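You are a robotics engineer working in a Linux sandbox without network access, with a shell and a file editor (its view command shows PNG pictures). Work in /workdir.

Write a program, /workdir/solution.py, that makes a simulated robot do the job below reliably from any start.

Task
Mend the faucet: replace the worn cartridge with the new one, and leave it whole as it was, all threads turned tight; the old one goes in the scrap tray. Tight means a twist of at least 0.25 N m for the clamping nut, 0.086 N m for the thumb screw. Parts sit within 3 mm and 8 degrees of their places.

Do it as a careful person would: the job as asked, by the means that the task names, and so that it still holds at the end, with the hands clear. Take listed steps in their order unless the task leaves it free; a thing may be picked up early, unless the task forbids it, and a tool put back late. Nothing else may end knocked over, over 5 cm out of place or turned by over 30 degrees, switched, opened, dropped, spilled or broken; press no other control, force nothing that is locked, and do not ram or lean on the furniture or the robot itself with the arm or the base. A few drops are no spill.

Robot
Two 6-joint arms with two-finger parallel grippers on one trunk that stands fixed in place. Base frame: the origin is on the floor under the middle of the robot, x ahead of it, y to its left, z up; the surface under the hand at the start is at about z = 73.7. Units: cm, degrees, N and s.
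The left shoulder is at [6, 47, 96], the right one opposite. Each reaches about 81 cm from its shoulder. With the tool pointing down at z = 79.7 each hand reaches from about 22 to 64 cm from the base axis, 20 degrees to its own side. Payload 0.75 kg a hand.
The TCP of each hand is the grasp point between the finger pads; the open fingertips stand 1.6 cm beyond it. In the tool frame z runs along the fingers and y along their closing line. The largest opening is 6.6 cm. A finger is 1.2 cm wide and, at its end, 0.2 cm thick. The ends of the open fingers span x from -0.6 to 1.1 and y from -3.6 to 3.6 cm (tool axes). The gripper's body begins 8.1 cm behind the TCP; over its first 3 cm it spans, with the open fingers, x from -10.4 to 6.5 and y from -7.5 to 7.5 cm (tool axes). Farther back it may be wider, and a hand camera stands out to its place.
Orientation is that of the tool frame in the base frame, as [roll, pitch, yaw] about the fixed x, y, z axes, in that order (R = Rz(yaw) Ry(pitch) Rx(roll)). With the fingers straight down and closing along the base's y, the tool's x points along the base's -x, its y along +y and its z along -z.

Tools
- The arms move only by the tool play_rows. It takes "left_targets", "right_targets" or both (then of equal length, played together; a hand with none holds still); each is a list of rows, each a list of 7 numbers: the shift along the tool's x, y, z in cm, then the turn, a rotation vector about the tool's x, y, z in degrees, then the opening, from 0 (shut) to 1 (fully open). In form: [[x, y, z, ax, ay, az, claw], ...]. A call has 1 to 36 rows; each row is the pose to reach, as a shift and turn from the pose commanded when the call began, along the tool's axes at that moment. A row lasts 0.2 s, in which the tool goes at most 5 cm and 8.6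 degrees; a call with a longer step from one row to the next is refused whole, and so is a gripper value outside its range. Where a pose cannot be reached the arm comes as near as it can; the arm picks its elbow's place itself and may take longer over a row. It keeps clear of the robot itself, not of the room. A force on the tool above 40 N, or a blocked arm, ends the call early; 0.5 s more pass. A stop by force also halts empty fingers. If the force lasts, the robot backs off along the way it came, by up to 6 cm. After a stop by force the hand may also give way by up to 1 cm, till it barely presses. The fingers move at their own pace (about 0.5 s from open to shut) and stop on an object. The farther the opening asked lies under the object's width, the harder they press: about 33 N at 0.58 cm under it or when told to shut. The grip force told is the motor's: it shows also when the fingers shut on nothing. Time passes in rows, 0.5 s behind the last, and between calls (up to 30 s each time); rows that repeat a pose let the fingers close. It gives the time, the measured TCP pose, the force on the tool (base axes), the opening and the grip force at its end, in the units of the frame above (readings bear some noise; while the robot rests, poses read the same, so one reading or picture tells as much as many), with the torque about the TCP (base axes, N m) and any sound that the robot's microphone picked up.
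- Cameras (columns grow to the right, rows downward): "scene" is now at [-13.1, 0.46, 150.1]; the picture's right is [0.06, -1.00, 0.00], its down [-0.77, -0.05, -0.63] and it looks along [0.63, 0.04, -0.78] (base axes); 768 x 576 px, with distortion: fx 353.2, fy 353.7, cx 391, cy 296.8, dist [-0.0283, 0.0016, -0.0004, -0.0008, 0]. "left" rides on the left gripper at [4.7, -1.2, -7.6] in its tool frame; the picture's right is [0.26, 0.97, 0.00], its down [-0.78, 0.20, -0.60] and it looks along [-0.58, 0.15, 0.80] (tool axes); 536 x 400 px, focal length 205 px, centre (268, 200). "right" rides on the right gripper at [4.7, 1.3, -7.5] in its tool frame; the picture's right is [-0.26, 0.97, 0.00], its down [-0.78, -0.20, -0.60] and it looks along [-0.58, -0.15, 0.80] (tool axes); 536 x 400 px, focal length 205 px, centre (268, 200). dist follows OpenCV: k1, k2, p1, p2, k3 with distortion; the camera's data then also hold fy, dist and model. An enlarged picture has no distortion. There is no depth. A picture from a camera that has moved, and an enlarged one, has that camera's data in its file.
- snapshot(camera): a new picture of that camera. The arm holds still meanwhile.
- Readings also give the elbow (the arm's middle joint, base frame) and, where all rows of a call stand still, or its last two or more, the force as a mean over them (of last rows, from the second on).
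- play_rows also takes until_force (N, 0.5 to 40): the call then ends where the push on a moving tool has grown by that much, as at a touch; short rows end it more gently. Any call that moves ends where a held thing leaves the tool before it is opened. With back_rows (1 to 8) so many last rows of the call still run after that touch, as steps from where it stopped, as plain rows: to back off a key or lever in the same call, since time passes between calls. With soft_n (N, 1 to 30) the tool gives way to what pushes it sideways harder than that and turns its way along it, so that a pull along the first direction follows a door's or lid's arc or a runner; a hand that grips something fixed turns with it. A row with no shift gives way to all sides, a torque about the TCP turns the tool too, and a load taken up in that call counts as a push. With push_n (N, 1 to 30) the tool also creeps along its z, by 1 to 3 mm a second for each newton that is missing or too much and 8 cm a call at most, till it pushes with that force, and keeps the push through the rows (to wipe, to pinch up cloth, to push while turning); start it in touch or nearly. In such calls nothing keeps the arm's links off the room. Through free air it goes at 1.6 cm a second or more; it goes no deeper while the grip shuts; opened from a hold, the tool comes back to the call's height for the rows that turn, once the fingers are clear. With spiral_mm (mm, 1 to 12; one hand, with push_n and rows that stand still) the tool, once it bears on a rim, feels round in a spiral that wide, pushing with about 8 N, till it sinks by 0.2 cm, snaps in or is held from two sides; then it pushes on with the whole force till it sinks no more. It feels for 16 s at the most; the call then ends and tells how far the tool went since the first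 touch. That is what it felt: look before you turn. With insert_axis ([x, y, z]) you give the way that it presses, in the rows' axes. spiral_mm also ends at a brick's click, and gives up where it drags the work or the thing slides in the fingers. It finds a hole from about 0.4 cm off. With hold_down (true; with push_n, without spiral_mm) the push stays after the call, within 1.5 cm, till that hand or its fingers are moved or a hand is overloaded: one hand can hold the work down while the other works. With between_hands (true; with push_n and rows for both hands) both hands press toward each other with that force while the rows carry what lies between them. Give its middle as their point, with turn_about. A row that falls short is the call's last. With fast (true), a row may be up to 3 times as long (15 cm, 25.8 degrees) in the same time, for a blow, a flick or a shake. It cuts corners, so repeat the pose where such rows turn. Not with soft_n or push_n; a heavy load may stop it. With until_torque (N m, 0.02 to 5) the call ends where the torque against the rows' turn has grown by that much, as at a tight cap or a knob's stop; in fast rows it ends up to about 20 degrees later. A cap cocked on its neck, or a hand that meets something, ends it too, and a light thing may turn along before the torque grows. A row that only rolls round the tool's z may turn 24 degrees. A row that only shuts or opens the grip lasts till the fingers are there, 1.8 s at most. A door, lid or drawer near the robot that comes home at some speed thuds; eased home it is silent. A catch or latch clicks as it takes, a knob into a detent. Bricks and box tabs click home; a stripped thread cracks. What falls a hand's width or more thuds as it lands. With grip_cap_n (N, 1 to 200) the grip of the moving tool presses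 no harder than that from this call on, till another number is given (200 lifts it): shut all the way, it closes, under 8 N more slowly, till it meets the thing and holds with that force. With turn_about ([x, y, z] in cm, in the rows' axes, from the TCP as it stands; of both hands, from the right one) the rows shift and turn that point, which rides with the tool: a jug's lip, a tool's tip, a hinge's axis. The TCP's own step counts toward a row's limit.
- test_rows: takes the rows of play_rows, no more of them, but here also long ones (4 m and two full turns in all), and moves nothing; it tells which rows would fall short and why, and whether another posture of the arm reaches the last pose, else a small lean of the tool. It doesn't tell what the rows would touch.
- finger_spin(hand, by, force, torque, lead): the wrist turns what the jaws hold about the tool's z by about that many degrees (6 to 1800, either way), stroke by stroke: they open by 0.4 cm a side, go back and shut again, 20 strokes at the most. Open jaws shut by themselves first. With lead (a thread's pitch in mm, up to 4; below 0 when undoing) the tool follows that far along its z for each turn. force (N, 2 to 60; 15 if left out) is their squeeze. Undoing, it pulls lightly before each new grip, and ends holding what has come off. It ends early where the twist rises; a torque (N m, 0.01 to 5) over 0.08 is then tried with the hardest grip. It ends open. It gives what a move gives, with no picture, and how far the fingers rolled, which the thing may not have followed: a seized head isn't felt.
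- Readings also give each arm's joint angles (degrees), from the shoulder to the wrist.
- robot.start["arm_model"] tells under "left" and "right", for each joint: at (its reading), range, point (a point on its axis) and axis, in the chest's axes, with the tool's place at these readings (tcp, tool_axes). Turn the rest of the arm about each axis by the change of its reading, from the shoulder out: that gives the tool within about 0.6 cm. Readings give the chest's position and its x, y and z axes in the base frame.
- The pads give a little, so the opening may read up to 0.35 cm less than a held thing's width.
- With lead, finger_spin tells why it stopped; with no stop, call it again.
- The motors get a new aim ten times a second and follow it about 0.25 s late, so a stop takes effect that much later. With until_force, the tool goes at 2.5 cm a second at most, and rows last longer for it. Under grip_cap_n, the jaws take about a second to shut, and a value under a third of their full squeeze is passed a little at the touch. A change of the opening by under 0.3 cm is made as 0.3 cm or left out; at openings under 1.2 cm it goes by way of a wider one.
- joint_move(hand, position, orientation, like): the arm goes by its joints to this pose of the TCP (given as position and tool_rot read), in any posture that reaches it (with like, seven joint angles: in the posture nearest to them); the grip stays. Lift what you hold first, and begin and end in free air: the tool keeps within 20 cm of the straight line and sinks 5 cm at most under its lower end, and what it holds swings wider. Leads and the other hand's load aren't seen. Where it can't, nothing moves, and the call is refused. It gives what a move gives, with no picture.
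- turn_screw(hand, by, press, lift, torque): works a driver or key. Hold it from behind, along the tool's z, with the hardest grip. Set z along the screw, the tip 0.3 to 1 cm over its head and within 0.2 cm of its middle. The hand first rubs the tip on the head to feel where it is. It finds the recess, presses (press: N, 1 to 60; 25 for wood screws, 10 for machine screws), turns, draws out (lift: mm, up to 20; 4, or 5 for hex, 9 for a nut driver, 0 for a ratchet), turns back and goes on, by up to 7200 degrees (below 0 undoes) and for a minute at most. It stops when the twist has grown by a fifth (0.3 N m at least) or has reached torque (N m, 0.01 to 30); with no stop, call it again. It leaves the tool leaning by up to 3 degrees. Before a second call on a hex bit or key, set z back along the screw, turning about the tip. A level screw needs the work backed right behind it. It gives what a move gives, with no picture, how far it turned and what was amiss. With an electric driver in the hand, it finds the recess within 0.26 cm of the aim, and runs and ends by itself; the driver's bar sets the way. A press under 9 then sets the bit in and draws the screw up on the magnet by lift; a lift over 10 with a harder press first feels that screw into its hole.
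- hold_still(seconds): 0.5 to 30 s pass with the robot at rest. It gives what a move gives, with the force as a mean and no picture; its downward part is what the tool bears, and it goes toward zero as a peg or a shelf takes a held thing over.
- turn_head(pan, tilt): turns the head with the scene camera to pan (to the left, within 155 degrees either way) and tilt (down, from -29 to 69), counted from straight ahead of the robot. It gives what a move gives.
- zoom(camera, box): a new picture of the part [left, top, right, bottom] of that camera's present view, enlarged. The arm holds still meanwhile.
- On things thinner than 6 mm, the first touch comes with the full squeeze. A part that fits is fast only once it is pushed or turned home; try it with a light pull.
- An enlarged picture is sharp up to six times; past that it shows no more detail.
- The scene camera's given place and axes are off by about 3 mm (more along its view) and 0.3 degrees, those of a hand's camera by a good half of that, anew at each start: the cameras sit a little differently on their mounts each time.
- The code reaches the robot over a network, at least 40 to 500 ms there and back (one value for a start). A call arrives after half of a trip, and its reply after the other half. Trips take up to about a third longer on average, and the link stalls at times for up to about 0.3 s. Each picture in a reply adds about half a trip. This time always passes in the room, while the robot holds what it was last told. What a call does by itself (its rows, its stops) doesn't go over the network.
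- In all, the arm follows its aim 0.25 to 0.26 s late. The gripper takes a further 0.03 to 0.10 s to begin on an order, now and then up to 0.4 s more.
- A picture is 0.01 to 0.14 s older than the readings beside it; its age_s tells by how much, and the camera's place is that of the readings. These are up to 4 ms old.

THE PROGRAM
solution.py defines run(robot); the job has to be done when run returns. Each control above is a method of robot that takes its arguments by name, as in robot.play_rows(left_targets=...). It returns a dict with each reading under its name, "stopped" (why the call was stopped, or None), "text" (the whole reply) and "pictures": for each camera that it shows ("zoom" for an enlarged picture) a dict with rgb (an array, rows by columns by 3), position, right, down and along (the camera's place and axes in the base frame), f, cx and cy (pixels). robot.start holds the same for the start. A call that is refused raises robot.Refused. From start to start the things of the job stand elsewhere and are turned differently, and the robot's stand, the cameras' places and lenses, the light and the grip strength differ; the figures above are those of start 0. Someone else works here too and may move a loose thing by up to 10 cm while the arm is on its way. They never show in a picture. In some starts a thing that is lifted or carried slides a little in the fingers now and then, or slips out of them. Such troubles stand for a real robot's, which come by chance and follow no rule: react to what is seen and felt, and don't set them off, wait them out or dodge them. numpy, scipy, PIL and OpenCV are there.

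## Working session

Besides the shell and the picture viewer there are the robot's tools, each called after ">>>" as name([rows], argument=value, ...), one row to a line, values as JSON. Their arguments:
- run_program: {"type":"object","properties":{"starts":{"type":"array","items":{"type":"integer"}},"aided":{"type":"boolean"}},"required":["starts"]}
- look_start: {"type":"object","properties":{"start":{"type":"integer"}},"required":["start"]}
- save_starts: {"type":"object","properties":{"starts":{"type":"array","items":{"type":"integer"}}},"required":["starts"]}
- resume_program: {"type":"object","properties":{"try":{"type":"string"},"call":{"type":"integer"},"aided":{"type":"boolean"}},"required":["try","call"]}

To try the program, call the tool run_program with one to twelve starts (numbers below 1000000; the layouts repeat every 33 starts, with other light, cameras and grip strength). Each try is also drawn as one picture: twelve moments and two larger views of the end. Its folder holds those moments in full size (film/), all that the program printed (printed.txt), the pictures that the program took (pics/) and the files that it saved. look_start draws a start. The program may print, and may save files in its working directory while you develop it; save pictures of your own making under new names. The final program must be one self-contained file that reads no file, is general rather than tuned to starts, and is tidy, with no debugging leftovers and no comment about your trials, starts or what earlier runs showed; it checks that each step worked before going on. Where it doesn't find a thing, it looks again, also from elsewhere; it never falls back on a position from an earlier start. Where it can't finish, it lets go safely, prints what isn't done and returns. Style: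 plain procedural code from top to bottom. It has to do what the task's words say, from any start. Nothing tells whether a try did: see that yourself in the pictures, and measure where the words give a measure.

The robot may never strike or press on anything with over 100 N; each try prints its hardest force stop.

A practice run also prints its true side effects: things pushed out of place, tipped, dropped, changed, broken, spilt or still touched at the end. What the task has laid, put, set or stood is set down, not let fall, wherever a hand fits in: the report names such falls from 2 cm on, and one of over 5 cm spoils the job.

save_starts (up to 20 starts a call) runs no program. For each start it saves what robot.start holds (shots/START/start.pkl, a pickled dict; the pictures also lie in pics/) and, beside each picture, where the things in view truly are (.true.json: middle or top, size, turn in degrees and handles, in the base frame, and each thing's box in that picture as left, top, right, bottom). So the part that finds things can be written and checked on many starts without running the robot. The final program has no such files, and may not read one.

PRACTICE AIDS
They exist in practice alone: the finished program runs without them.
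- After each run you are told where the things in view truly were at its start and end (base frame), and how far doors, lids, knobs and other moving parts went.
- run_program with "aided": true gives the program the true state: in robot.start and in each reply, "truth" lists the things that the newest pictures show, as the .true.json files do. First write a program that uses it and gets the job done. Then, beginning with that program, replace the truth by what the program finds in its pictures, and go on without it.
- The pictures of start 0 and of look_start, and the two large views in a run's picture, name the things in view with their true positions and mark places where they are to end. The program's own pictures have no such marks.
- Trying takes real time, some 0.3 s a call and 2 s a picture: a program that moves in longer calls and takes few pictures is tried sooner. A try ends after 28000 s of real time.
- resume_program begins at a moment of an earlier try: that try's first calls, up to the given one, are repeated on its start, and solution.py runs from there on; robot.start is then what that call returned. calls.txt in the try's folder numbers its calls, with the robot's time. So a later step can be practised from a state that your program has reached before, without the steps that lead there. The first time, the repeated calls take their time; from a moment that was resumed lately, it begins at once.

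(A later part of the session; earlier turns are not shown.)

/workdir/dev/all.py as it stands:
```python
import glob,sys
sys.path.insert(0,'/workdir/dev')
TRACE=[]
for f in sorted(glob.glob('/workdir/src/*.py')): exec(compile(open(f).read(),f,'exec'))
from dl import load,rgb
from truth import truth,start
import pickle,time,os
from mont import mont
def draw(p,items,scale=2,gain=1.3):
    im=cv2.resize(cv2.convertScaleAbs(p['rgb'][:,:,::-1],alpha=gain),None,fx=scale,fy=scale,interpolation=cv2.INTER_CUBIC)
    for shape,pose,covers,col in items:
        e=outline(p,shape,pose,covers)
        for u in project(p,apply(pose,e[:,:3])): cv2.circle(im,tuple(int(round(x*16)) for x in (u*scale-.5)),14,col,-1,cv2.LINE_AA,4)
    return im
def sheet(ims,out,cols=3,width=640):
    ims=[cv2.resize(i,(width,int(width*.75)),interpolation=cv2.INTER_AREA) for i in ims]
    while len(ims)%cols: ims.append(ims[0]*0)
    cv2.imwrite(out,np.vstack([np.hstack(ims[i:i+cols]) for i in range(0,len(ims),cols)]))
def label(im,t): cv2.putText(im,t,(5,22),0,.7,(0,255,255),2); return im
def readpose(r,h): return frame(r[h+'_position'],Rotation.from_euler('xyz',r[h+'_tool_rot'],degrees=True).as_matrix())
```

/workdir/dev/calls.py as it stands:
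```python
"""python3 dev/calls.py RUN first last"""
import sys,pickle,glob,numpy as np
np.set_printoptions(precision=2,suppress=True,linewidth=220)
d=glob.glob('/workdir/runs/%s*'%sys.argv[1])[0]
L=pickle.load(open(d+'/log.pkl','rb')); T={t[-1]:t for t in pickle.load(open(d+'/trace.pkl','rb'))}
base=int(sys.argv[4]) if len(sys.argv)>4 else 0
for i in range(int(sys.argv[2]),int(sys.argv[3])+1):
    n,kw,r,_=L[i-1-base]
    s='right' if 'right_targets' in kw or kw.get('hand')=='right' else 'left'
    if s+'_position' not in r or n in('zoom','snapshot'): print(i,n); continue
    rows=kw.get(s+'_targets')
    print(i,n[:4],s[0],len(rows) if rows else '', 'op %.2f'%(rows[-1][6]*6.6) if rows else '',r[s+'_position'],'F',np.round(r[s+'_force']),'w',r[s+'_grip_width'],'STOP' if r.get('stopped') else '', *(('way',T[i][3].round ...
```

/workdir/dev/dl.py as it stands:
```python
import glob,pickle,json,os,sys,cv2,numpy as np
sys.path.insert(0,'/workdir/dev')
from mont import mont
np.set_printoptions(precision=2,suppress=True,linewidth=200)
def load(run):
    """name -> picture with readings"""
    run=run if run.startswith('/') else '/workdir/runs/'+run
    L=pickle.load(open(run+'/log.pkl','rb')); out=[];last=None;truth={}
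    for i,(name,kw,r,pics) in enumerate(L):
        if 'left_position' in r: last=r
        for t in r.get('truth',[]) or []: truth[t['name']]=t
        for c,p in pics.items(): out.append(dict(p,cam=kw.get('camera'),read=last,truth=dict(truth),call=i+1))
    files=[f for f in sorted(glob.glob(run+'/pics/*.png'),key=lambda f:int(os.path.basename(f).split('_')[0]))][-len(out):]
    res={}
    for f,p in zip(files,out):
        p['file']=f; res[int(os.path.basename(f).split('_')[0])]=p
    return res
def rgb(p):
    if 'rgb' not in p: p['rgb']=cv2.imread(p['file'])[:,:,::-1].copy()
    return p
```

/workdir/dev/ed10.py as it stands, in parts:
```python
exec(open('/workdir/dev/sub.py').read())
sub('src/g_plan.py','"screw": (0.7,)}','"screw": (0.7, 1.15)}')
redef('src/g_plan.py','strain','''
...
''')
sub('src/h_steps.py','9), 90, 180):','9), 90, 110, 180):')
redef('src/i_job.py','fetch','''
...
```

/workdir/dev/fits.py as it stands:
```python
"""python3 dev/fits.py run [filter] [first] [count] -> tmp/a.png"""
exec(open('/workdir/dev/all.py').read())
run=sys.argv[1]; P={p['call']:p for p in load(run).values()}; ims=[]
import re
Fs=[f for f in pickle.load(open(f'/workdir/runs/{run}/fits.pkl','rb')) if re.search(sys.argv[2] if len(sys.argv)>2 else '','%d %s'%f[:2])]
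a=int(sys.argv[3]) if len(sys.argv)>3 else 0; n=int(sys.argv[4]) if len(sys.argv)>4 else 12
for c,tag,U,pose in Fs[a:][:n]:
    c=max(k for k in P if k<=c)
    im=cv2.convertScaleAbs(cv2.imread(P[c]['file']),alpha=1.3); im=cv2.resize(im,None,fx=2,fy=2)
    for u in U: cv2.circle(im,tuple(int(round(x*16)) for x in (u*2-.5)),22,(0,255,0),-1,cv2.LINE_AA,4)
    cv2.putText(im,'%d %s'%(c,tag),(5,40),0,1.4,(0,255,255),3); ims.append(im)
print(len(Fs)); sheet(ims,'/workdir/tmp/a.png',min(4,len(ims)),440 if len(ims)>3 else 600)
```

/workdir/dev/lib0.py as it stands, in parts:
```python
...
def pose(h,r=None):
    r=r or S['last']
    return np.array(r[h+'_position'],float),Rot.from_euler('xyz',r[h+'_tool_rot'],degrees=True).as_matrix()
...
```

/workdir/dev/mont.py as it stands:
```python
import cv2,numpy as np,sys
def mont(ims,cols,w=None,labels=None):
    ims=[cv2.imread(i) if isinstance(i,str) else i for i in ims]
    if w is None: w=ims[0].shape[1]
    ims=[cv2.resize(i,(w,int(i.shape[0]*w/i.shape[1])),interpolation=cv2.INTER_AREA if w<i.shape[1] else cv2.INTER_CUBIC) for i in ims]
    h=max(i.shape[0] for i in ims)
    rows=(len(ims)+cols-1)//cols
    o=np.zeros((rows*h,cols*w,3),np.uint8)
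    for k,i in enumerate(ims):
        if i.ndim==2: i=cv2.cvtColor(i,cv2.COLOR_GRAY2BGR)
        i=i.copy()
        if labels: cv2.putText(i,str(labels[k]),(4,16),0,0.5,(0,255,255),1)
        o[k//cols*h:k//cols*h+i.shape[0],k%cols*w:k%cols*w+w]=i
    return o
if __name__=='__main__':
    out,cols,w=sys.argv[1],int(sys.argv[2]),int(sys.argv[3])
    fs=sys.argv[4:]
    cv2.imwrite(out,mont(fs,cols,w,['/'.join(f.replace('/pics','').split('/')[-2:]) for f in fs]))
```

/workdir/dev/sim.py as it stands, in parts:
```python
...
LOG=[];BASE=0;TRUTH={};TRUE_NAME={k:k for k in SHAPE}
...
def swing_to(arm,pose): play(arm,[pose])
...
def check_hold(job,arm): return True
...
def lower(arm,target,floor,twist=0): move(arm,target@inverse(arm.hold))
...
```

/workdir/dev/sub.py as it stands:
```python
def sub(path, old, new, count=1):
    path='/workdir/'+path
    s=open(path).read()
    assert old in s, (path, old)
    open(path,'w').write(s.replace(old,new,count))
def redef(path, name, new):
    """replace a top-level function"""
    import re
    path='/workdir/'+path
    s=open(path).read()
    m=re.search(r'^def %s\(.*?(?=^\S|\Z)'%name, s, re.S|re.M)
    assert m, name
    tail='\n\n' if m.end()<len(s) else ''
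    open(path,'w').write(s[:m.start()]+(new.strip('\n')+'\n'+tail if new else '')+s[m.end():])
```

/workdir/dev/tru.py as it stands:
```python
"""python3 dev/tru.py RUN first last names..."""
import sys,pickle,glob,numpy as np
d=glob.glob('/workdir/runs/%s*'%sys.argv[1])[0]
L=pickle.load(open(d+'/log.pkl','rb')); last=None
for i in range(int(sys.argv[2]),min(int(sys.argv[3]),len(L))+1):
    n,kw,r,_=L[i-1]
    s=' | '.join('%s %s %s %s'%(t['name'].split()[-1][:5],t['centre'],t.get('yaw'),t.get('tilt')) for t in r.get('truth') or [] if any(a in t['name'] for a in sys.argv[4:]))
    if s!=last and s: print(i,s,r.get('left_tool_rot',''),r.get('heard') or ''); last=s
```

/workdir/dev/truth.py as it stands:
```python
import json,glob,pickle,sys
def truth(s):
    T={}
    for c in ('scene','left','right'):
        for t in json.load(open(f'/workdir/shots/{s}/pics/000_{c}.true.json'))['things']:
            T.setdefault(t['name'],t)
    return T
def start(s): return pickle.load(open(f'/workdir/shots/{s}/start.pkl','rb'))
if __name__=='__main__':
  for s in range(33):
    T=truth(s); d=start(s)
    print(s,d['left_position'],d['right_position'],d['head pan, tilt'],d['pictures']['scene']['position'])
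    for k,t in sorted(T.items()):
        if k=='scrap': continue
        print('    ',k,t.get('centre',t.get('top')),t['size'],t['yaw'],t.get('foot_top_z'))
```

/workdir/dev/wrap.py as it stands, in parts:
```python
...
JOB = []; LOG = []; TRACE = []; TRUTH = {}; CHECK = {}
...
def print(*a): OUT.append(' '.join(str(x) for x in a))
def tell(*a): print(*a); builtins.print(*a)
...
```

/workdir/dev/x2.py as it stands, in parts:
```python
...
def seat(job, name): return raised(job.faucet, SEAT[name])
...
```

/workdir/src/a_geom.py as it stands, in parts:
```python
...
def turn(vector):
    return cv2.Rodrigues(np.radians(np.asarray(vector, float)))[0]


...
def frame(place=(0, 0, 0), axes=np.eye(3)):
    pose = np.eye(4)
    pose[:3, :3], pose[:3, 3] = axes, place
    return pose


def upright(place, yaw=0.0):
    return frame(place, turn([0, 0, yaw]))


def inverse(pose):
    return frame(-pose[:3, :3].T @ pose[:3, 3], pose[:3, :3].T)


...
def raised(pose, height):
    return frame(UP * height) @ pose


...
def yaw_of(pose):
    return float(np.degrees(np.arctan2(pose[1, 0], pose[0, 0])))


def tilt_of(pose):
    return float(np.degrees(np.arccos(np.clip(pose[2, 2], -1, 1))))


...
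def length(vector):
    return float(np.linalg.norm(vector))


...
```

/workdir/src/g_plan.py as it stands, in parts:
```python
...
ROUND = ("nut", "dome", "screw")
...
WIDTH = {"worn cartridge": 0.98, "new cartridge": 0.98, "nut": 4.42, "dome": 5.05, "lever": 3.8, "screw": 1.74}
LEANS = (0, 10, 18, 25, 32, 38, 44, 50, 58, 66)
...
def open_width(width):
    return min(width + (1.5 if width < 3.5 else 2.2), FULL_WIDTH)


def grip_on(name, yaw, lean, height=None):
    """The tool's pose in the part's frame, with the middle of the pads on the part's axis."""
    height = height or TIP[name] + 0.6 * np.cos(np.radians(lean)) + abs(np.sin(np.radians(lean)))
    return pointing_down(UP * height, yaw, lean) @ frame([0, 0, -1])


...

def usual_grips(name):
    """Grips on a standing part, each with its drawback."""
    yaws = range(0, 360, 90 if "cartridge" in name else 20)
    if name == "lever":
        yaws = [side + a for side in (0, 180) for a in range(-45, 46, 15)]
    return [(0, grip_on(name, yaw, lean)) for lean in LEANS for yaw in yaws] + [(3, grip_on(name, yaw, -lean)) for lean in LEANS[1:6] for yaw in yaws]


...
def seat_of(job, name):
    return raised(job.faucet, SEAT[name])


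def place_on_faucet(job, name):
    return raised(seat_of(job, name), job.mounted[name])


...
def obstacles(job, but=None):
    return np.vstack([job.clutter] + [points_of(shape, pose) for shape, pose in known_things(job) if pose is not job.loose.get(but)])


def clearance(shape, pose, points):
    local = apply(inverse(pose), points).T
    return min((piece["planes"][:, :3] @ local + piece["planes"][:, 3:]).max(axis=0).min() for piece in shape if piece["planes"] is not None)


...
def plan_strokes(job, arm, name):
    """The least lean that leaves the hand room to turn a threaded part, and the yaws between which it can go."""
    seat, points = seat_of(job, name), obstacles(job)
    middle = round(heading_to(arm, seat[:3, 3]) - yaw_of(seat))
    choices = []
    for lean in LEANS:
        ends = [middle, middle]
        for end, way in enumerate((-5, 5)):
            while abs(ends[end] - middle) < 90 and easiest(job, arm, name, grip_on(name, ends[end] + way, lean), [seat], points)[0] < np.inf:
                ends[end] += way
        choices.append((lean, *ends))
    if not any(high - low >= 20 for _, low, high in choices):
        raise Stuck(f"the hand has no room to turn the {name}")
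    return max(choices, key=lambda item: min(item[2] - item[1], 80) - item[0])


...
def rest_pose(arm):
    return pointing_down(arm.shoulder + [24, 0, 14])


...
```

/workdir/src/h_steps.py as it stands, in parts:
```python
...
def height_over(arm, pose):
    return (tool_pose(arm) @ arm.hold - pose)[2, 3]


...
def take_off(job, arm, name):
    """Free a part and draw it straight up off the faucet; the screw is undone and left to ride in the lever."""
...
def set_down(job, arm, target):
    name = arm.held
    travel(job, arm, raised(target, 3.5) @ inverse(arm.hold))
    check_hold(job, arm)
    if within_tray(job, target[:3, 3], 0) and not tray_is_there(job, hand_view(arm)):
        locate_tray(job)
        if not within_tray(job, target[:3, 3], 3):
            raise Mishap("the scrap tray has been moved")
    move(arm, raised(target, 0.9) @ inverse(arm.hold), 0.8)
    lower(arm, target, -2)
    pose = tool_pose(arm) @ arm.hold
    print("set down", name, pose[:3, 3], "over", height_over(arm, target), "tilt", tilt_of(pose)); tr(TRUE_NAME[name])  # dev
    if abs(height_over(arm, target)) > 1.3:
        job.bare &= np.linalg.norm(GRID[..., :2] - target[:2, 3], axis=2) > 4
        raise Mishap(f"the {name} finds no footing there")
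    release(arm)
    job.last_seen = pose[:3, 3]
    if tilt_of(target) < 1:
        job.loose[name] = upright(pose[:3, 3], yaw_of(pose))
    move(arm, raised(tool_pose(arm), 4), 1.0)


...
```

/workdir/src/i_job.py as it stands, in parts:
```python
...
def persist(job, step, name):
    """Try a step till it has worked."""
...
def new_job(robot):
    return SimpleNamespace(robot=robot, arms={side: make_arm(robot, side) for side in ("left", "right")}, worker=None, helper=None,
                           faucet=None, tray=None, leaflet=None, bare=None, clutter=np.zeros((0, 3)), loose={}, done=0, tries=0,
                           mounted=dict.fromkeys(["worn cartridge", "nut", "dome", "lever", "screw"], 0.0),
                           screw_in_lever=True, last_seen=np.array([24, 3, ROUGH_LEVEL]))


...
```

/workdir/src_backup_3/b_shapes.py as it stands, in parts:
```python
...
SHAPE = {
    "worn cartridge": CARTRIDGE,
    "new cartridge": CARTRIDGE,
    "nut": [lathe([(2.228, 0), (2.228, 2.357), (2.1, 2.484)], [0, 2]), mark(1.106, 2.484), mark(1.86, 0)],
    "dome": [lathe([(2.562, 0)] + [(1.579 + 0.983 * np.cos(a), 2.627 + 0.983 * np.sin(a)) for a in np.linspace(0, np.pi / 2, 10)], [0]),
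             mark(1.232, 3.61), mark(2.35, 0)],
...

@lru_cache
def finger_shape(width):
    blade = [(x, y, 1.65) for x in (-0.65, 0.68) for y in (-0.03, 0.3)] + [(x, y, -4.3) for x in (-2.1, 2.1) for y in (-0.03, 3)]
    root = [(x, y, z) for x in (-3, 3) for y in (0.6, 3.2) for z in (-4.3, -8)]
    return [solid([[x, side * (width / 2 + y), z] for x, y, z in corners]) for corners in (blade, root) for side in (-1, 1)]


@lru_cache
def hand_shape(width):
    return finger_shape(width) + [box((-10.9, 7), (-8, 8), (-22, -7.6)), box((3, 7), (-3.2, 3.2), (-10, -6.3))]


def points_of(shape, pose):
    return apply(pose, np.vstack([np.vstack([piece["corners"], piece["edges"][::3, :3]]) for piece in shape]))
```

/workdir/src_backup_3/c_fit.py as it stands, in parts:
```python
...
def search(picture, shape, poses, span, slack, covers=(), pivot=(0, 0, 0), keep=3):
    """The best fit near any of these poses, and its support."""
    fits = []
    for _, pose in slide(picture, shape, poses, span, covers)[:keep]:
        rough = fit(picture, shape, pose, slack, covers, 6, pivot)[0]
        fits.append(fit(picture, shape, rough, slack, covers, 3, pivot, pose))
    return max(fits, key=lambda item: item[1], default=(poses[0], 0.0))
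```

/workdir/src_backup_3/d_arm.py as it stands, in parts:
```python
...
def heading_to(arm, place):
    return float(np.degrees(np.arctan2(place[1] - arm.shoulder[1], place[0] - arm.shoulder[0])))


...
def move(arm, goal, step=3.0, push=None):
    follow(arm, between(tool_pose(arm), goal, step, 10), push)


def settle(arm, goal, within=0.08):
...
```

```bash
cd /workdir && cat > dev/ed11.py <<'EOF'
exec(open('/workdir/dev/sub.py').read())
sub('src/g_plan.py','''    seat, points = seat_of(job, name), obstacles(job)
    middle = round(heading_to(arm, seat[:3, 3]) - yaw_of(seat))''','''    place, points = place_on_faucet(job, name), obstacles(job)
    middle = round(heading_to(arm, place[:3, 3]) - yaw_of(place))''')
sub('src/g_plan.py','lean), [seat], points)','lean), [place], points)')
redef('src/g_plan.py','usual_grips','''
@lru_cache
def usual_grips(name):
    """Grips on a standing part, each with its drawback; those on the lever keep clear of its handle."""
    yaws = range(0, 360, 90 if "cartridge" in name else 20)
    if name == "lever":
        yaws = [side + a for side in (0, 180) for a in np.arange(-45, 46, 7.5)]
    grips = [(3 * (lean < 0), grip_on(name, yaw, lean)) for lean in (*LEANS, *np.negative(LEANS[1:6])) for yaw in yaws]
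    hand, handle = hand_shape(open_width(WIDTH[name])), points_of(SHAPE["lever"][-1:], np.eye(4))
    return [(drawback, grip) for drawback, grip in grips if name != "lever" or clearance(hand, grip, handle) > 0.3]
''')
sub('src/h_steps.py','''    job.last_seen = pose[:3, 3]
    if tilt_of(target) < 1:
        job.loose[name] = upright(pose[:3, 3], yaw_of(pose))
''','''    job.loose[name] = pose if tilt_of(target) > 45 else upright([*pose[:2, 3], points_of(SHAPE[name], pose)[:, 2].min()], yaw_of(pose))
''')
EOF
python3 dev/ed11.py; cat > dev/p1.py <<'EOF'
exec(open('/workdir/dev/all.py').read())
handle=points_of(SHAPE["lever"][-1:], np.eye(4))
for w in (6.0,5.2):
  hand=hand_shape(w)
  print(w, 'yaw 0..45')
  for lean in LEANS: print(lean,[round(clearance(hand,grip_on('lever',y,lean),handle),2) for y in np.arange(0,46,7.5)])
EOF
python3 dev/p1.py | sed 's/np.float64//g'
```

```text
6.0 yaw 0..45
0 [(2.06), (1.78), (1.53), (1.31), (1.09), (0.8), (0.46)]
10 [(2.06), (1.67), (1.41), (1.19), (0.93), (0.64), (0.32)]
18 [(2.06), (1.67), (1.3), (1.02), (0.78), (0.51), (0.21)]
25 [(2.06), (1.67), (1.3), (0.97), (0.67), (0.4), (0.18)]
32 [(1.49), (1.48), (1.3), (0.97), (0.65), (0.4), (0.16)]
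38 [(0.89), (0.89), (0.98), (0.88), (0.64), (0.29), (-0.01)]
44 [(0.36), (0.35), (0.45), (0.63), (0.37), (0.23), (-0.01)]
50 [(-0.12), (-0.12), (-0.02), (0.2), (0.0), (-0.18), (-0.27)]
58 [(-0.48), (-0.52), (-0.44), (-0.23), (-0.63), (-0.63), (-0.64)]
66 [(0.28), (0.27), (0.38), (-0.49), (-1.25), (-1.08), (-0.91)]
5.2 yaw 0..45
0 [(1.65), (1.38), (1.13), (0.91), (0.71), (0.54), (0.41)]
10 [(1.65), (1.38), (1.13), (0.91), (0.71), (0.5), (0.23)]
18 [(1.65), (1.38), (1.13), (0.91), (0.69), (0.43), (0.21)]
25 [(1.65), (1.27), (1.04), (0.85), (0.63), (0.38), (0.11)]
32 [(1.49), (1.27), (0.9), (0.67), (0.47), (0.25), (0.0)]
38 [(0.89), (0.89), (0.9), (0.57), (0.32), (0.12), (-0.1)]
44 [(0.36), (0.35), (0.45), (0.57), (0.24), (-0.01), (-0.21)]
50 [(-0.12), (-0.12), (-0.02), (0.16), (0.0), (-0.18), (-0.41)]
58 [(-0.48), (-0.52), (-0.44), (-0.36), (-0.63), (-0.66), (-0.65)]
66 [(0.28), (0.27), (0.12), (-0.89), (-1.27), (-1.12), (-0.8)]
```

```bash
cd /workdir && python3 dev/tru.py 038_start58 571 604 "faucet lever" | cut -c1-150; python3 dev/calls.py 038_start58 594 603 | cut -c1-200; python3 dev/fits.py 038_start58 "loose|hold" 22 6
```

```text
571 lever [30.2, -4.5, 75.2] -40.0 0 [179.9, 0.6, -179.9] 
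579 lever [30.2, -4.5, 75.1] -40.0 5 [179.9, 0.6, -179.9] 
580 lever [30.9, -4.9, 75.1] -23.0 3 [179.9, 0.6, -179.9] 
581 lever [30.9, -4.9, 77.9] -23.0 3 [179.9, 0.6, -179.9] 
583 lever [29.3, -3.9, 78.5] -20.0 1 [179.9, 0.6, -179.9] 
585 lever [29.6, -3.7, 76.2] -21.0 1 [179.9, 0.6, -179.9] 
586 lever [29.6, -3.6, 75.4] -21.0 1 [179.9, 0.6, -179.9] 
587 lever [29.7, -3.4, 75.2] -21.0 1 [179.9, 0.6, -179.9] 
588 lever [29.8, -3.3, 75.2] -21.0 1 [179.9, 0.6, -179.9] 
589 lever [29.8, -3.3, 75.2] -21.0 0 [179.9, 0.6, -179.9] 
599 lever [29.9, -3.5, 75.1] -19.0 4 [179.9, 0.6, -179.9] 
600 lever [30.0, -3.4, 75.2] -18.0 1 [179.9, 0.6, -179.9] 
601 lever [30.1, -3.4, 75.2] -14.0 0 [179.9, 0.6, -179.9] 
602 lever [31.0, -3.4, 75.2] -1.0 0 [179.9, 0.6, -179.9] 
603 lever [30.9, -3.6, 77.9] -1.0 1 [179.9, 0.6, -179.9] 
594 play r 2 op 6.00 [31.62, -1.06, 81.94] F [2. 2. 4.] w 5.95 
595 play r 3 op 6.00 [31.38, -1.38, 80.11] F [-8. -8.  4.] w 5.95  way [-1.  1. -1. -1.  1. -1.] miss [ 0.13  0.25 -0.54  0.04 -0.24  0.62] ord [-0.09 -0.36 -0.67 -0.37  0.24 -0.26]
596 play r 2 op 6.00 [31.51, -1.02, 80.19] F [-8. -9.  5.] w 5.95  way [ 1.   1.  -1.   0.5 -1.   1. ] miss [-0.21  0.11 -0.02 -0.04  0.36 -0.41] ord [ 0.29 -0.21 -0.99  0.29 -0.27  0.63]
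597 play r 5 op 6.00 [31.58, -0.91, 76.78] F [-6. -7.  6.] w 5.95  way [-1.  1. -1.  1. -1. -1.] miss [-0.18  0.08  0.1   0.09  0.21 -0.82] ord [-0.02 -0.14 -1.    0.51 -0.05  0.11]
598 zoom
599 play r 3 op 6.00 [31.47, -1.11, 76.15] F [-6. -7.  5.] w 5.95  way [-1.  1. -1. -1.  1.  1.] miss [-0.17 -0.02  0.04  0.55  0.01 -0.84] ord [-0.13 -0.1  -0.94 -0.35  0.09  0.39]
600 play r 2 op 6.00 [31.54, -0.95, 76.26] F [ 3.  5. -4.] w 5.95  way [-1.  -0.2  0.5  1.   0.2 -1. ] miss [-0.16 -0.07  0.14 -0.16 -0.03  0.01] ord [-0.23 -1.15 -0.32  0.57  0.09 -0.38]
601 play r 2 op 6.00 [31.68, -1.09, 76.27] F [ 8. 10. -9.] w 5.95  way [-1.  -0.9  1.  -1.  -0.3  0.1] miss [ 0.04  0.02  0.05 -0.    0.    0.31] ord [-0.33 -1.74 -0.12 -0.02  0.08 -0.24]
602 play r 2 op 0.00 [31.71, -1.13, 76.25] F [ 9.  8. -1.] w 3.77 
603 play r 5 op 0.00 [31.6, -1.39, 78.92] F [  9.  10. -10.] w 3.77  way [-0. -1.  1. -1.  1.  1.] miss [ 0.01 -0.01 -0.62 -0.35  0.51  0.99] ord [-0.07 -1.82 -0.1  -0.02  0.1  -0.12]
189
```

```bash
cd /workdir && cat > dev/p1.py <<'EOF'
exec(open('/workdir/dev/all.py').read())
handle=points_of(SHAPE["lever"], np.eye(4)); handle=handle[handle[:,0]<-4]
for w in (6.0,3.8):
  hand=hand_shape(w)
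  print(w, 'yaw 0..45')
  for lean in LEANS[:-1]: print(lean,[float(round(clearance(hand,grip_on('lever',y,lean),handle),2)) for y in np.arange(0,46,7.5)], [float(round(clearance(hand,grip_on('lever',y,lean,2.0),handle),2)) for y in np.arange(0,46,7.5)])
EOF
python3 dev/p1.py; cat > dev/p2.py <<'EOF'
import glob,re,numpy as np
for f in sorted(glob.glob('/workdir/runs/03[2-8]_*/dev.txt')):
    L=open(f).read().split('\n')
    for i,l in enumerate(L):
        m=re.search(r'grasp lever .* z \[\s*(\S+)\s+(\S+?)\s*\] yaw (\S+)',l)
        if m:
            lean=np.degrees(np.arcsin(min(1,np.hypot(float(m[1]),float(m[2]))/57.3)))
            t=[x for x in L[i:i+5] if 'true faucet lever' in x]; h=[x for x in L[i:i+8] if 'hold lever' in x]
            if t and h:
                ty=float(re.search(r'\] (\S+) ',t[0])[1])+90; d=(float(m[3])-ty+180)%360-180
                if abs(d)>25: print(f.split('/')[3],round(lean),round(d),h[0].split('] [')[-1],end=' | ')
EOF
python3 dev/p2.py
```

```text
6.0 yaw 0..45
0 [2.98, 3.02, 2.95, 2.7, 2.38, 2.0, 1.56] [3.2, 3.24, 3.18, 2.92, 2.6, 2.22, 1.78]
10 [2.6, 2.75, 2.57, 2.33, 2.03, 1.67, 1.26] [2.92, 2.96, 2.88, 2.64, 2.34, 1.98, 1.57]
18 [2.37, 2.38, 2.2, 1.99, 1.71, 1.38, 1.0] [2.61, 2.73, 2.57, 2.34, 2.06, 1.73, 1.35]
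25 [2.24, 2.03, 1.81, 1.67, 1.41, 1.1, 0.75] [2.37, 2.27, 2.2, 2.03, 1.77, 1.47, 1.12]
32 [1.49, 1.48, 1.4, 1.32, 1.08, 0.81, 0.49] [1.92, 1.92, 1.64, 1.68, 1.45, 1.17, 0.86]
38 [0.89, 0.89, 0.98, 0.99, 0.78, 0.53, 0.26] [1.26, 1.25, 1.34, 1.35, 1.13, 0.9, 0.62]
44 [0.36, 0.35, 0.45, 0.64, 0.37, 0.24, 0.0] [0.66, 0.66, 0.75, 0.95, 0.66, 0.6, 0.36]
50 [-0.12, -0.12, -0.02, 0.2, 0.0, -0.18, -0.27] [0.14, 0.13, 0.24, 0.45, 0.26, 0.11, 0.09]
58 [-0.48, -0.52, -0.44, -0.23, -0.63, -0.63, -0.64] [-0.44, -0.44, -0.33, -0.09, -0.3, -0.52, -0.49]
3.8 yaw 0..45
0 [2.98, 3.02, 2.95, 2.7, 2.38, 2.0, 1.56] [3.2, 3.24, 3.18, 2.92, 2.6, 2.22, 1.78]
10 [2.6, 2.64, 2.57, 2.33, 2.03, 1.67, 1.26] [2.92, 2.96, 2.88, 2.64, 2.34, 1.98, 1.57]
18 [2.26, 2.29, 2.2, 1.99, 1.71, 1.38, 1.0] [2.61, 2.64, 2.57, 2.34, 2.06, 1.73, 1.35]
25 [1.9, 1.95, 1.81, 1.67, 1.41, 1.1, 0.75] [2.21, 2.27, 2.2, 2.03, 1.77, 1.47, 1.12]
32 [1.49, 1.48, 1.37, 1.3, 1.08, 0.81, 0.49] [1.9, 1.84, 1.64, 1.68, 1.45, 1.17, 0.86]
38 [0.89, 0.89, 0.95, 0.91, 0.78, 0.53, 0.26] [1.26, 1.25, 1.23, 1.27, 1.13, 0.9, 0.62]
44 [0.36, 0.35, 0.45, 0.63, 0.37, 0.24, 0.0] [0.66, 0.66, 0.75, 0.86, 0.66, 0.6, 0.36]
50 [-0.12, -0.12, -0.02, 0.16, 0.0, -0.07, -0.07] [0.14, 0.13, 0.24, 0.45, 0.26, 0.26, 0.09]
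58 [-0.48, -0.52, -0.44, -0.65, -0.57, -0.66, -0.4] [-0.44, -0.44, -0.33, -0.32, -0.35, -0.34, -0.07]
032_start1 0 -30 -0.95 -1.49 -0.43] | 032_start11 0 -30 -1.12 -1.31 -0.27] | 032_start12 0 -30 -0.91 -2.52 -0.12] | 032_start13 0 -30 -0.28 -0.11  0.38] | 032_start14 0 -25 -0.12 -0.2   1.72] | 032_start25 0 -30 -1.06 -2.27 -0.45] | 032_start3 0 -30 -0.36 -1.3   0.29] | 032_start3 0 -29 -0.11 -0.48  0.29] | 032_start7 0 -30 -0.92 -2.57  0.28] | 032_start8 0 -30 -0.48 -0.48  0.18] | 032_start9 0 -30 -0.79 -0.85  0.3 ] | 033_start15 0 -30 -0.83 -2.22 -0.02] | 033_start16 0 -30 -0.24 -0.48  0.09] | 033_start17 0 -30 -0.95 -1.16  0.25] | 033_start17 34 -34 -0.58 -2.89  0.52] | 033_start17 33 176 -4.87 12.75 -3.04] | 033_start18 0 -30 -1.32 -1.87  0.29] | 033_start21 0 -30 -1.31 -2.87 -0.13] | 033_start22 0 -26 0.55 0.46 1.56] | 037_start22 0 -30 -0.07 -0.48  0.37] | 037_start22 0 -31 -0.24 -0.6  -0.21] | 037_start23 0 -30 -0.41 -2.4   0.02] | 037_start24 0 -28  0.13 -0.36  2.1 ] | 037_start24 0 -30 0.36 0.23 0.52] | 037_start24 0 -30 -0.27 -2.09  0.26] | 037_start24 0 -30  0.19 -0.09  0.16] | 037_start24 0 -30 -0.11 -0.27  0.41] | 037_start24 0 -30 -0.25 -0.93 -0.39] | 037_start24 0 -30  0.09 -1.03  0.27] | 037_start24 0 -29  0.39 -0.56  0.42] | 037_start24 0 -30 -0.53 -1.35 -0.18] | 037_start24 0 -30  0.58 -1.08  0.21] | 037_start26 0 -30  0.36 -1.19 -0.02] | 037_start26 0 -30 -0.37 -0.6   0.12] | 037_start26 0 -30 -0.7  -2.12  0.04] | 037_start26 0 -30 -0.57 -0.68  0.16] | 037_start26 0 -30  0.41 -0.16  0.15] | 037_start26 0 -30 -0.42 -0.39 -0.07] | 037_start26 0 -30 -0.26 -1.52 -0.07] | 037_start26 0 -30 -0.61 -0.81  0.17] | 037_start26 0 -29  0.35 -0.38  0.16] | 037_start26 0 -30 -0.17 -2.12 -0.16] | 037_start27 0 -30 -0.94 -2.92 -0.27] | 037_start27 0 -30 -0.05 -1.03  0.19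] | 037_start27 0 -30 -0.43 -5.32  0.48] | 037_start27 0 -29 -0.33  0.2  -0.38] | 037_start27 0 -30 -0.18 -2.57  0.25] | 037_start27 0 -30  0.01 -2.18 -0.12] | 037_start27 0 -30 -0.24 -1.6   0.08] | 037_start29 0 -30 -0.16 -1.11  0.18] | 037_start29 0 -30 -0.14 -1.36  0.25] | 037_start29 0 -30 1.17 5.73 0.56] | 037_start29 0 -31 -0.3  -2.31 -0.06] | 037_start29 0 -30 -0.72 -1.58 -0.08] | 037_start29 0 -30 0.27 0.2  0.54] | 037_start29 0 -30  0.44 -0.52 -0.47] | 037_start29 0 -31  0.09 -1.54  0.03] | 037_start29 0 -30 -0.47 -1.76  0.24] | 037_start29 0 -30  0.27 -1.    0.  ] | 037_start30 0 -30 -0.43 -0.36  0.2 ] | 037_start30 0 -30 -0.85 -0.55  0.22] | 037_start30 0 -30 -0.77 -0.19 -0.1 ] | 037_start30 0 -30 -0.19  0.13  0.31] | 037_start30 0 -30 -0.9  -1.79  0.07] | 037_start30 0 -29  0.05 -0.19  0.11] | 037_start30 0 -30 -0.37 -0.45  0.02] | 037_start30 0 -30 -0.81 -0.76 -0.  ] | 037_start30 0 -30 -0.72 -0.3  -0.45] | 037_start30 0 -30  0.55 -0.37 -0.5 ] | 037_start31 0 -30 -0.3  -2.95 -0.24] | 037_start31 0 -29 -0.2  -0.71  0.02] | 037_start31 0 -30 -0.49 -0.34 -0.41] | 037_start31 0 -30 -0.48 -0.36 -0.09] | 037_start31 0 -30 -0.15 -0.52 -0.27] | 037_start31 0 -30 -0.63 -0.09  0.12] | 037_start31 0 -29  0.09 -0.15  0.29] | 037_start31 0 -29 -0.   -0.31  0.25] | 038_start24 0 -30 -0.89 -0.88  0.26] | 038_start24 0 -30 -0.1   0.19  0.07] | 038_start26 0 -31 -0.81 -1.61  0.25] | 038_start26 0 -30  0.43  0.2  -0.14] | 038_start27 0 -30 -0.47 -2.41 -0.  ] | 038_start27 0 -40 -0.31 -0.58  3.98] | 038_start29 0 -30 -0.21 -2.31 -0.19] | 038_start29 0 -30 -0.23 -2.73  0.03] | 038_start30 0 -29 -0.47  0.07  0.32] | 038_start30 0 -41 -0.2  -0.53  4.25] | 038_start31 1 -30  0.59 -0.01 -0.19] | 038_start31 0 -38 -0.56 -1.18  2.98] | 038_start32 0 -30 -1.05 -1.63  0.24] | 038_start32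 0 -40 -1.55 -0.13  2.19] | 038_start35 0 -30  0.76 -0.21 -0.13] | 038_start35 0 -30  0.85 -0.33 -0.37] | 038_start36 10 -31  0.14 -0.44 -0.17] | 038_start4 25 30  0.82 -2.76  0.5 ] | 038_start4 18 35  0.21 -1.22 -3.43] | 038_start58 50 138 -0.17  0.44 -0.54] | 038_start58 10 40 -0.77 -0.71 -4.62] | 
```

```bash
cd /workdir && cat > dev/ed12.py <<'EOF'
exec(open('/workdir/dev/sub.py').read())
redef('src/g_plan.py','usual_grips','''
def usual_grips(name):
    """Grips on a standing part, each with its drawback; those on the lever keep clear of its handle."""
    leans = (*LEANS, *np.negative(LEANS[1:6]))
    if name != "lever":
        return [(3 * (lean < 0), grip_on(name, yaw, lean)) for lean in leans for yaw in range(0, 360, 20 if name in ROUND else 90)]
    grips = [(3 * (lean < 0) + 4 * (abs(yaw) > 40), grip_on(name, side + yaw, lean)) for lean in leans for side in (0, 180) for yaw in range(-44, 45, 11)]
    hand, points = hand_shape(open_width(WIDTH[name])), points_of(SHAPE[name], np.eye(4))
    return [(drawback, grip) for drawback, grip in grips if clearance(hand, grip, points[points[:, 0] < -4]) > 0.45]
''')
EOF
python3 dev/ed12.py; timeout 500 python3 dev/sim.py 58 48 4 0 32 | cut -c1-250
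cat > dev/x16.py <<'EOF'
def main(robot):
    job = new_job(robot); JOB[:] = [job]
    for arm in job.arms.values(): swing_to(arm, rest_pose(arm))
    s0 = np.array(TRUTH['thumb screw']['centre']); l0 = TRUTH['faucet lever']['centre'][2]
    persist(job, survey, 'new cartridge')
    arm = job.worker; rng = np.random.default_rng(int(s0[0] * 100))
    take_off(job, arm, 'lever')
    def st():
        s, l = (TRUTH[n] for n in ('thumb screw', 'faucet lever'))
        return '%.1f/%d(%d,%d,%d)/%d' % (l['centre'][2] - l0, l['tilt'], *np.round((np.array(s['centre']) - s0) * 10), s['tilt'])
    target = seat_of(job, 'lever')
    settle(arm, raised(target, 2.4) @ inverse(arm.hold))
    lower(arm, target, 1.4, 6)
    for k in range(N):
        d = rng.choice([0.15, 0.3, 0.45]); a = rng.integers(0, 360); step = rng.choice([0.15, 0.55])
        aside = target @ frame(d * turn([0, 0, -a])[0]); out = []
        move(arm, raised(target, 1.2) @ inverse(arm.hold), 0.4, push=0)
        if height_over(arm, target) < 0.7: tell('caught', st()); break
        move(arm, raised(aside, 1.1) @ inverse(arm.hold), 0.4, push=0); out.append(st())
        for h in np.arange(1.1 - step, -0.2, -step):
            move(arm, raised(aside, h) @ inverse(arm.hold), 0.3, push=0); out.append(st())
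        s = np.array(TRUTH['thumb screw']['centre']) - s0
        print(k, len(LOG), d, a, ' '.join(out))
        if length(s[:2]) > 0.35 or s[2] > 0.7:
            tell(k, len(LOG), d, a, ' '.join(out))
            if length(s[:2]) > 1.2: break
        check_hold(job, arm)
    tell('cycles', k)
N = 30
EOF
python3 dev/mk.py dev/x16.py
```

```text
58 66 (90) scr:R44 lev:R66 @39,-13 t18 dom:R32 @45,-22 (80) nut:R38 @30,-7 wor:R32 @30,-23 new:R32 nut:R32 dom:R32 lev:R44 5s
48 64 (90) scr:L38 lev:L25 @63,26 dom:L25 @63,44 (80) nut:L32 @72,34 wor:L32 @36,-15 new:R10 @34,-1 new:L25 nut:L25 dom:L25 lev:L25 5s
4 61 (100) scr:R25 lev:R25 @52,-54 dom:R18 @33,-40 (80) nut:R18 @40,-46 wor:R18 @28,-23 new:R18 nut:R18 dom:R18 lev:R25 5s
0 47 (180) scr:L0 lev:L0 @42,34 dom:L0 @54,32 (180) nut:L0 @48,42 wor:L18 @34,-10 new:L0 nut:L0 dom:L0 lev:L0 4s
32 49 (180) scr:L0 lev:L0 @44,32 dom:L0 @54,35 (180) nut:L0 @48,46 wor:L25 @32,-15 new:L18 nut:L0 dom:L0 lev:L0 4s
```

>>> run_program(starts=[32,24,26,27], aided=true)

```text
start 32: the program ran to its end; ended at 176 s after 114 calls; force stops 0; side effects: tp lever is still touched; picture: runs/039_start32/film.png
truly, at the start (base frame, cm): new cartridge middle [44.0, -3.5, 77.2], turned -154.0 degrees; faucet lever middle [37.8, 13.2, 92.6], turned -96.0 degrees; dome shroud middle [41.1, 12.9, 89.0], turned -96.0 degrees; thumb screw middle [41.1, 12.9, 93.6], turned -96.0 degrees; scrap top [31.5, -15.3, 74.3], turned -82.0 degrees; scrap tray middle [31.5, -15.3, 75.3], turned -82.0 degrees; drilled block middle [28.1, 34.3, 75.0], turned -96.0 degrees; leaflet middle [63.3, -10.5, 87.1], turned -94.0 degrees
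truly, at the end (base frame, cm): new cartridge middle [44.0, -3.5, 77.2], turned -154.0 degrees; faucet lever middle [37.8, 13.2, 93.2], turned -96.0 degrees; dome shroud middle [41.1, 12.9, 89.0], turned -96.0 degrees; thumb screw middle [41.1, 12.9, 94.1], turned -157.0 degrees; scrap top [31.5, -15.3, 74.3], turned -82.0 degrees; drilled block middle [28.1, 34.3, 75.0], turned -96.0 degrees; leaflet middle [63.3, -10.5, 87.1], turned -94.0 degrees; scrap tray middle [31.5, -15.3, 75.3], turned -82.0 degrees; dehumidifier switch middle [42.5, -48.5, 73.1], turned to -0.0 degrees (shut 0.0, open 50.0)
truly, parts that move: dehumidifier switch turns from 0 (shut) to 50 (open) degrees: -0 at the start, -0 to -0 on the way, -0 at the end
caught 0.6/1(0,0,5)/1
cycles 5
calls 114 pictures 19 real 204 s

start 24: the program ran to its end; ended at 147 s after 85 calls; force stops 0; side effects: tp lever is still touched; picture: runs/039_start24/film.png
truly, at the start (base frame, cm): new cartridge middle [34.2, -6.4, 77.8], turned 149.0 degrees; faucet lever middle [37.1, 9.8, 93.2], turned -82.0 degrees; dome shroud middle [40.4, 10.2, 89.6], turned -82.0 degrees; thumb screw middle [40.4, 10.2, 94.2], turned -82.0 degrees; scrap top [42.9, -21.7, 74.9], turned 8.0 degrees; drilled block middle [22.8, 28.0, 75.6], turned -82.0 degrees; scrap tray middle [42.9, -21.7, 75.9], turned 8.0 degrees
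truly, at the end (base frame, cm): new cartridge middle [34.2, -6.4, 77.8], turned 149.0 degrees; faucet lever middle [37.2, 9.8, 93.6], turned -82.0 degrees; dome shroud middle [40.4, 10.2, 89.6], turned -82.0 degrees; thumb screw middle [42.9, -1.1, 75.7], turned 117.0 degrees; worn cartridge middle [40.4, 10.2, 90.4], turned -82.0 degrees; scrap top [42.9, -21.7, 74.9], turned 8.0 degrees; leaflet middle [64.2, -0.4, 87.7], turned -84.0 degrees; drilled block middle [22.8, 28.0, 75.6], turned -82.0 degrees; scrap tray middle [42.9, -21.7, 75.9], turned 8.0 degrees
0 85 0.3 48 1.0/1(25,-113,-185)/180 0.7/1(25,-113,-185)/180 0.4/1(25,-113,-185)/180
cycles 0
calls 85 pictures 14 real 149 s

start 26: the program ran to its end; ended at 249 s after 203 calls; force stops 0; side effects: tp lever is still touched; picture: runs/039_start26/film.png
truly, at the start (base frame, cm): new cartridge middle [31.4, 3.0, 78.1], turned 100.0 degrees; faucet lever middle [34.5, 23.0, 93.6], turned -83.0 degrees; dome shroud middle [37.8, 23.4, 90.0], turned -83.0 degrees; thumb screw middle [37.8, 23.4, 94.5], turned -83.0 degrees; scrap top [39.6, -8.6, 75.2], turned 7.0 degrees; drilled block middle [20.5, 41.5, 75.9], turned -83.0 degrees
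truly, at the end (base frame, cm): new cartridge middle [31.4, 3.0, 78.1], turned 100.0 degrees; faucet lever middle [34.5, 23.0, 93.8], turned -83.0 degrees; dome shroud middle [37.8, 23.4, 90.0], turned -83.0 degrees; thumb screw middle [37.8, 23.4, 94.8], turned 84.0 degrees; scrap top [39.6, -8.6, 75.2], turned 7.0 degrees; drilled block middle [20.5, 41.5, 75.9], turned -83.0 degrees; leaflet middle [66.0, 5.1, 88.1], turned -75.0 degrees; scrap tray middle [39.6, -8.6, 76.2], turned 7.0 degrees; dehumidifier switch middle [52.5, -36.3, 74.0], turned to -0.0 degrees (shut 0.0, open 50.0)
truly, parts that move: dehumidifier switch turns from 0 (shut) to 50 (open) degrees: -0 at the start, -0 to -0 on the way, -0 at the end
caught 0.2/1(0,0,3)/0
cycles 17
calls 203 pictures 31 real 338 s

start 27: the program ran to its end; ended at 208 s after 136 calls; force stops 0; side effects: tp lever is still touched; picture: runs/039_start27/film.png
truly, at the start (base frame, cm): new cartridge middle [43.1, -11.7, 76.5], turned 33.0 degrees; faucet lever middle [37.3, 10.3, 92.0], turned -56.0 degrees; dome shroud middle [40.1, 12.2, 88.4], turned -56.0 degrees; thumb screw middle [40.1, 12.2, 92.9], turned -56.0 degrees; scrap top [53.5, -7.5, 73.6], turned 137.0 degrees; drilled block middle [16.4, 20.3, 74.3], turned -56.0 degrees
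truly, at the end (base frame, cm): new cartridge middle [43.1, -11.7, 76.5], turned 33.0 degrees; faucet lever middle [37.3, 10.3, 92.7], turned -56.0 degrees; dome shroud middle [40.1, 12.2, 88.4], turned -56.0 degrees; thumb screw middle [40.1, 12.1, 93.7], turned 124.0 degrees; scrap top [53.5, -7.5, 73.6], turned 137.0 degrees; scrap tray middle [53.5, -7.5, 74.6], turned 137.0 degrees; leaflet middle [72.9, 4.9, 86.5], turned -54.0 degrees
caught 0.7/1(0,-1,7)/1
cycles 9
calls 136 pictures 23 real 259 s
```

```bash
cd /workdir && python3 dev/tru.py 039_start24 62 83 "thumb screw" "faucet lever" | cut -c1-110; for s in 32 26 27; do grep -E "^[0-9]+ [0-9]+ 0\." runs/039_start$s/dev.txt | cut -c1-190 | tail -9; echo; done
```

```text
62 lever [37.1, 9.7, 93.1] -82.0 3 | screw [42.4, -2.6, 76.2] 145.0 157 [-176.3, -1.7, -138.0] thud, thud
63 lever [37.1, 9.7, 93.1] -82.0 3 | screw [42.9, -1.1, 75.7] 117.0 180 [-175.9, -1.6, -138.2] 
70 lever [37.1, 9.7, 93.5] -82.0 3 | screw [42.9, -1.1, 75.7] 117.0 180 [-177.4, 1.4, 164.6] 
71 lever [37.1, 9.8, 94.3] -82.0 3 | screw [42.9, -1.1, 75.7] 117.0 180 [-177.4, 1.3, 164.6] 
72 lever [37.1, 9.7, 95.2] -82.0 3 | screw [42.9, -1.1, 75.7] 117.0 180 [-177.3, 1.4, 164.6] 
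73 lever [37.1, 9.8, 95.8] -82.0 3 | screw [42.9, -1.1, 75.7] 117.0 180 [-177.3, 1.5, 164.2] 
75 lever [37.0, 10.0, 95.5] -82.0 1 | screw [42.9, -1.1, 75.7] 117.0 180 [-177.0, -0.8, 164.2] 
76 lever [37.2, 9.8, 95.5] -82.0 1 | screw [42.9, -1.1, 75.7] 117.0 180 [-176.9, -0.9, 164.2] 
77 lever [37.2, 9.8, 95.6] -82.0 1 | screw [42.9, -1.1, 75.7] 117.0 180 [-177.2, -1.3, 164.7] 
78 lever [37.0, 10.0, 95.3] -82.0 1 | screw [42.9, -1.1, 75.7] 117.0 180 [-177.2, -1.3, 164.5] 
79 lever [37.1, 9.8, 95.6] -82.0 1 | screw [42.9, -1.1, 75.7] 117.0 180 [-176.9, -0.9, 164.5] 
80 lever [37.1, 9.7, 94.9] -82.0 1 | screw [42.9, -1.1, 75.7] 117.0 180 [-176.9, -0.9, 164.5] 
81 lever [37.2, 9.7, 94.2] -82.0 1 | screw [42.9, -1.1, 75.7] 117.0 180 [-177.1, -1.1, 164.5] 
82 lever [37.1, 9.8, 94.2] -82.0 1 | screw [42.9, -1.1, 75.7] 117.0 180 [-177.2, -1.2, 164.5] 
83 lever [37.2, 9.8, 94.2] -82.0 1 | screw [42.9, -1.1, 75.7] 117.0 180 [-177.2, -1.2, 164.3] 
0 86 0.15 285 1.0/1(0,-1,10)/1 0.5/1(0,-1,5)/1 0.0/1(0,0,2)/0
1 91 0.3 338 1.0/0(0,0,10)/0 0.4/0(0,0,4)/0 0.0/0(0,0,2)/0
2 96 0.45 231 1.0/0(0,0,10)/0 0.2/0(0,0,2)/0 0.0/0(0,0,2)/0
3 101 0.45 39 0.9/4(0,0,7)/4 0.5/3(0,0,4)/2 0.1/3(0,0,2)/0
4 112 0.3 161 1.1/1(-1,1,11)/1 1.1/1(-1,1,11)/1 0.9/0(-1,1,9)/0 0.8/0(-1,1,8)/0 0.7/0(-1,1,7)/0 0.6/0(-1,0,6)/0 0.1/1(0,0,2)/0 0.0/1(0,0,2)/0 0.0/1(0,0,2)/0

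8 137 0.3 49 0.9/0(1,0,10)/0 0.8/0(1,0,9)/0 0.7/0(1,0,8)/0 0.6/0(0,0,6)/0 0.3/0(0,0,4)/0 0.1/0(0,0,3)/0 0.0/0(0,0,3)/0 0.0/0(0,0,3)/0 0.0/0(0,0,3)/0
9 142 0.15 49 0.8/0(0,0,9)/0 0.4/0(0,0,4)/0 0.0/0(0,0,3)/0
10 153 0.45 136 0.9/2(-1,0,10)/2 0.8/3(-1,0,10)/3 0.7/3(-1,0,8)/3 0.6/3(-1,0,7)/3 0.5/3(-1,0,6)/3 0.3/3(-1,0,5)/3 0.1/2(0,0,3)/0 0.1/2(0,0,3)/0 0.0/2(0,0,3)/0
11 158 0.15 291 0.9/1(1,-1,10)/1 0.4/1(0,0,4)/1 0.0/0(0,0,3)/0
12 163 0.45 36 0.8/0(0,0,9)/0 0.4/0(0,0,5)/0 0.0/0(0,0,3)/0
13 174 0.45 88 0.9/1(0,1,10)/1 0.9/2(0,1,10)/2 0.6/2(0,1,7)/2 0.5/1(0,0,6)/1 0.4/1(0,0,5)/1 0.3/2(0,0,4)/2 0.1/1(0,0,3)/0 0.0/1(0,0,3)/0 0.0/1(0,0,3)/0
14 179 0.3 307 0.7/1(1,-1,8)/1 0.5/1(1,0,5)/1 0.0/1(0,0,3)/0
15 190 0.15 151 1.0/1(0,0,11)/1 0.8/1(-1,0,9)/1 0.6/1(-1,0,7)/1 0.5/1(0,0,6)/1 0.4/1(0,0,5)/1 0.3/1(0,0,4)/1 0.1/1(0,0,3)/0 0.0/1(0,0,3)/0 0.0/1(0,0,3)/0
16 201 0.3 340 0.8/2(1,-1,8)/2 0.8/2(1,-1,8)/2 0.8/2(1,-1,8)/2 0.6/2(1,0,6)/2 0.2/1(0,0,3)/0 0.2/1(0,0,3)/0 0.0/1(0,0,3)/0 0.0/1(0,0,3)/0 0.0/1(0,0,3)/0

0 82 0.3 68 0.9/1(0,0,10)/1 0.3/1(0,0,4)/1 0.1/1(0,0,3)/0
1 87 0.15 169 0.9/1(0,-1,10)/1 0.3/1(0,-1,4)/1 -0.1/1(0,0,3)/0
2 98 0.15 293 0.8/0(1,-1,8)/0 0.7/0(1,-1,8)/0 0.5/0(0,-1,6)/0 0.4/0(0,-1,5)/0 0.4/0(0,0,4)/0 0.1/0(0,0,3)/0 0.0/0(0,0,3)/0 0.0/0(0,0,3)/0 0.0/0(0,0,3)/0
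3 103 0.15 288 0.9/1(0,-1,9)/1 0.0/1(0,0,3)/0 0.0/1(0,0,3)/0
4 108 0.15 106 0.9/1(-2,0,10)/1 0.1/1(0,0,3)/0 0.1/1(0,0,3)/0
5 113 0.45 354 0.9/1(1,0,10)/1 0.5/1(0,-1,5)/1 0.0/0(0,0,3)/0
6 124 0.3 332 1.0/1(0,-1,10)/1 0.9/1(0,-1,9)/1 0.6/1(0,0,6)/1 0.3/1(0,-1,3)/1 0.3/1(0,-1,3)/1 0.3/1(0,-1,3)/1 0.0/1(0,0,3)/0 0.0/0(0,0,3)/0 0.0/0(0,0,3)/0
7 129 0.3 215 0.9/0(-1,-1,10)/0 0.1/1(0,0,3)/0 0.0/1(0,0,3)/0
8 134 0.15 109 0.7/1(0,0,8)/1 0.5/0(0,-1,6)/0 0.0/0(0,0,3)/0
```

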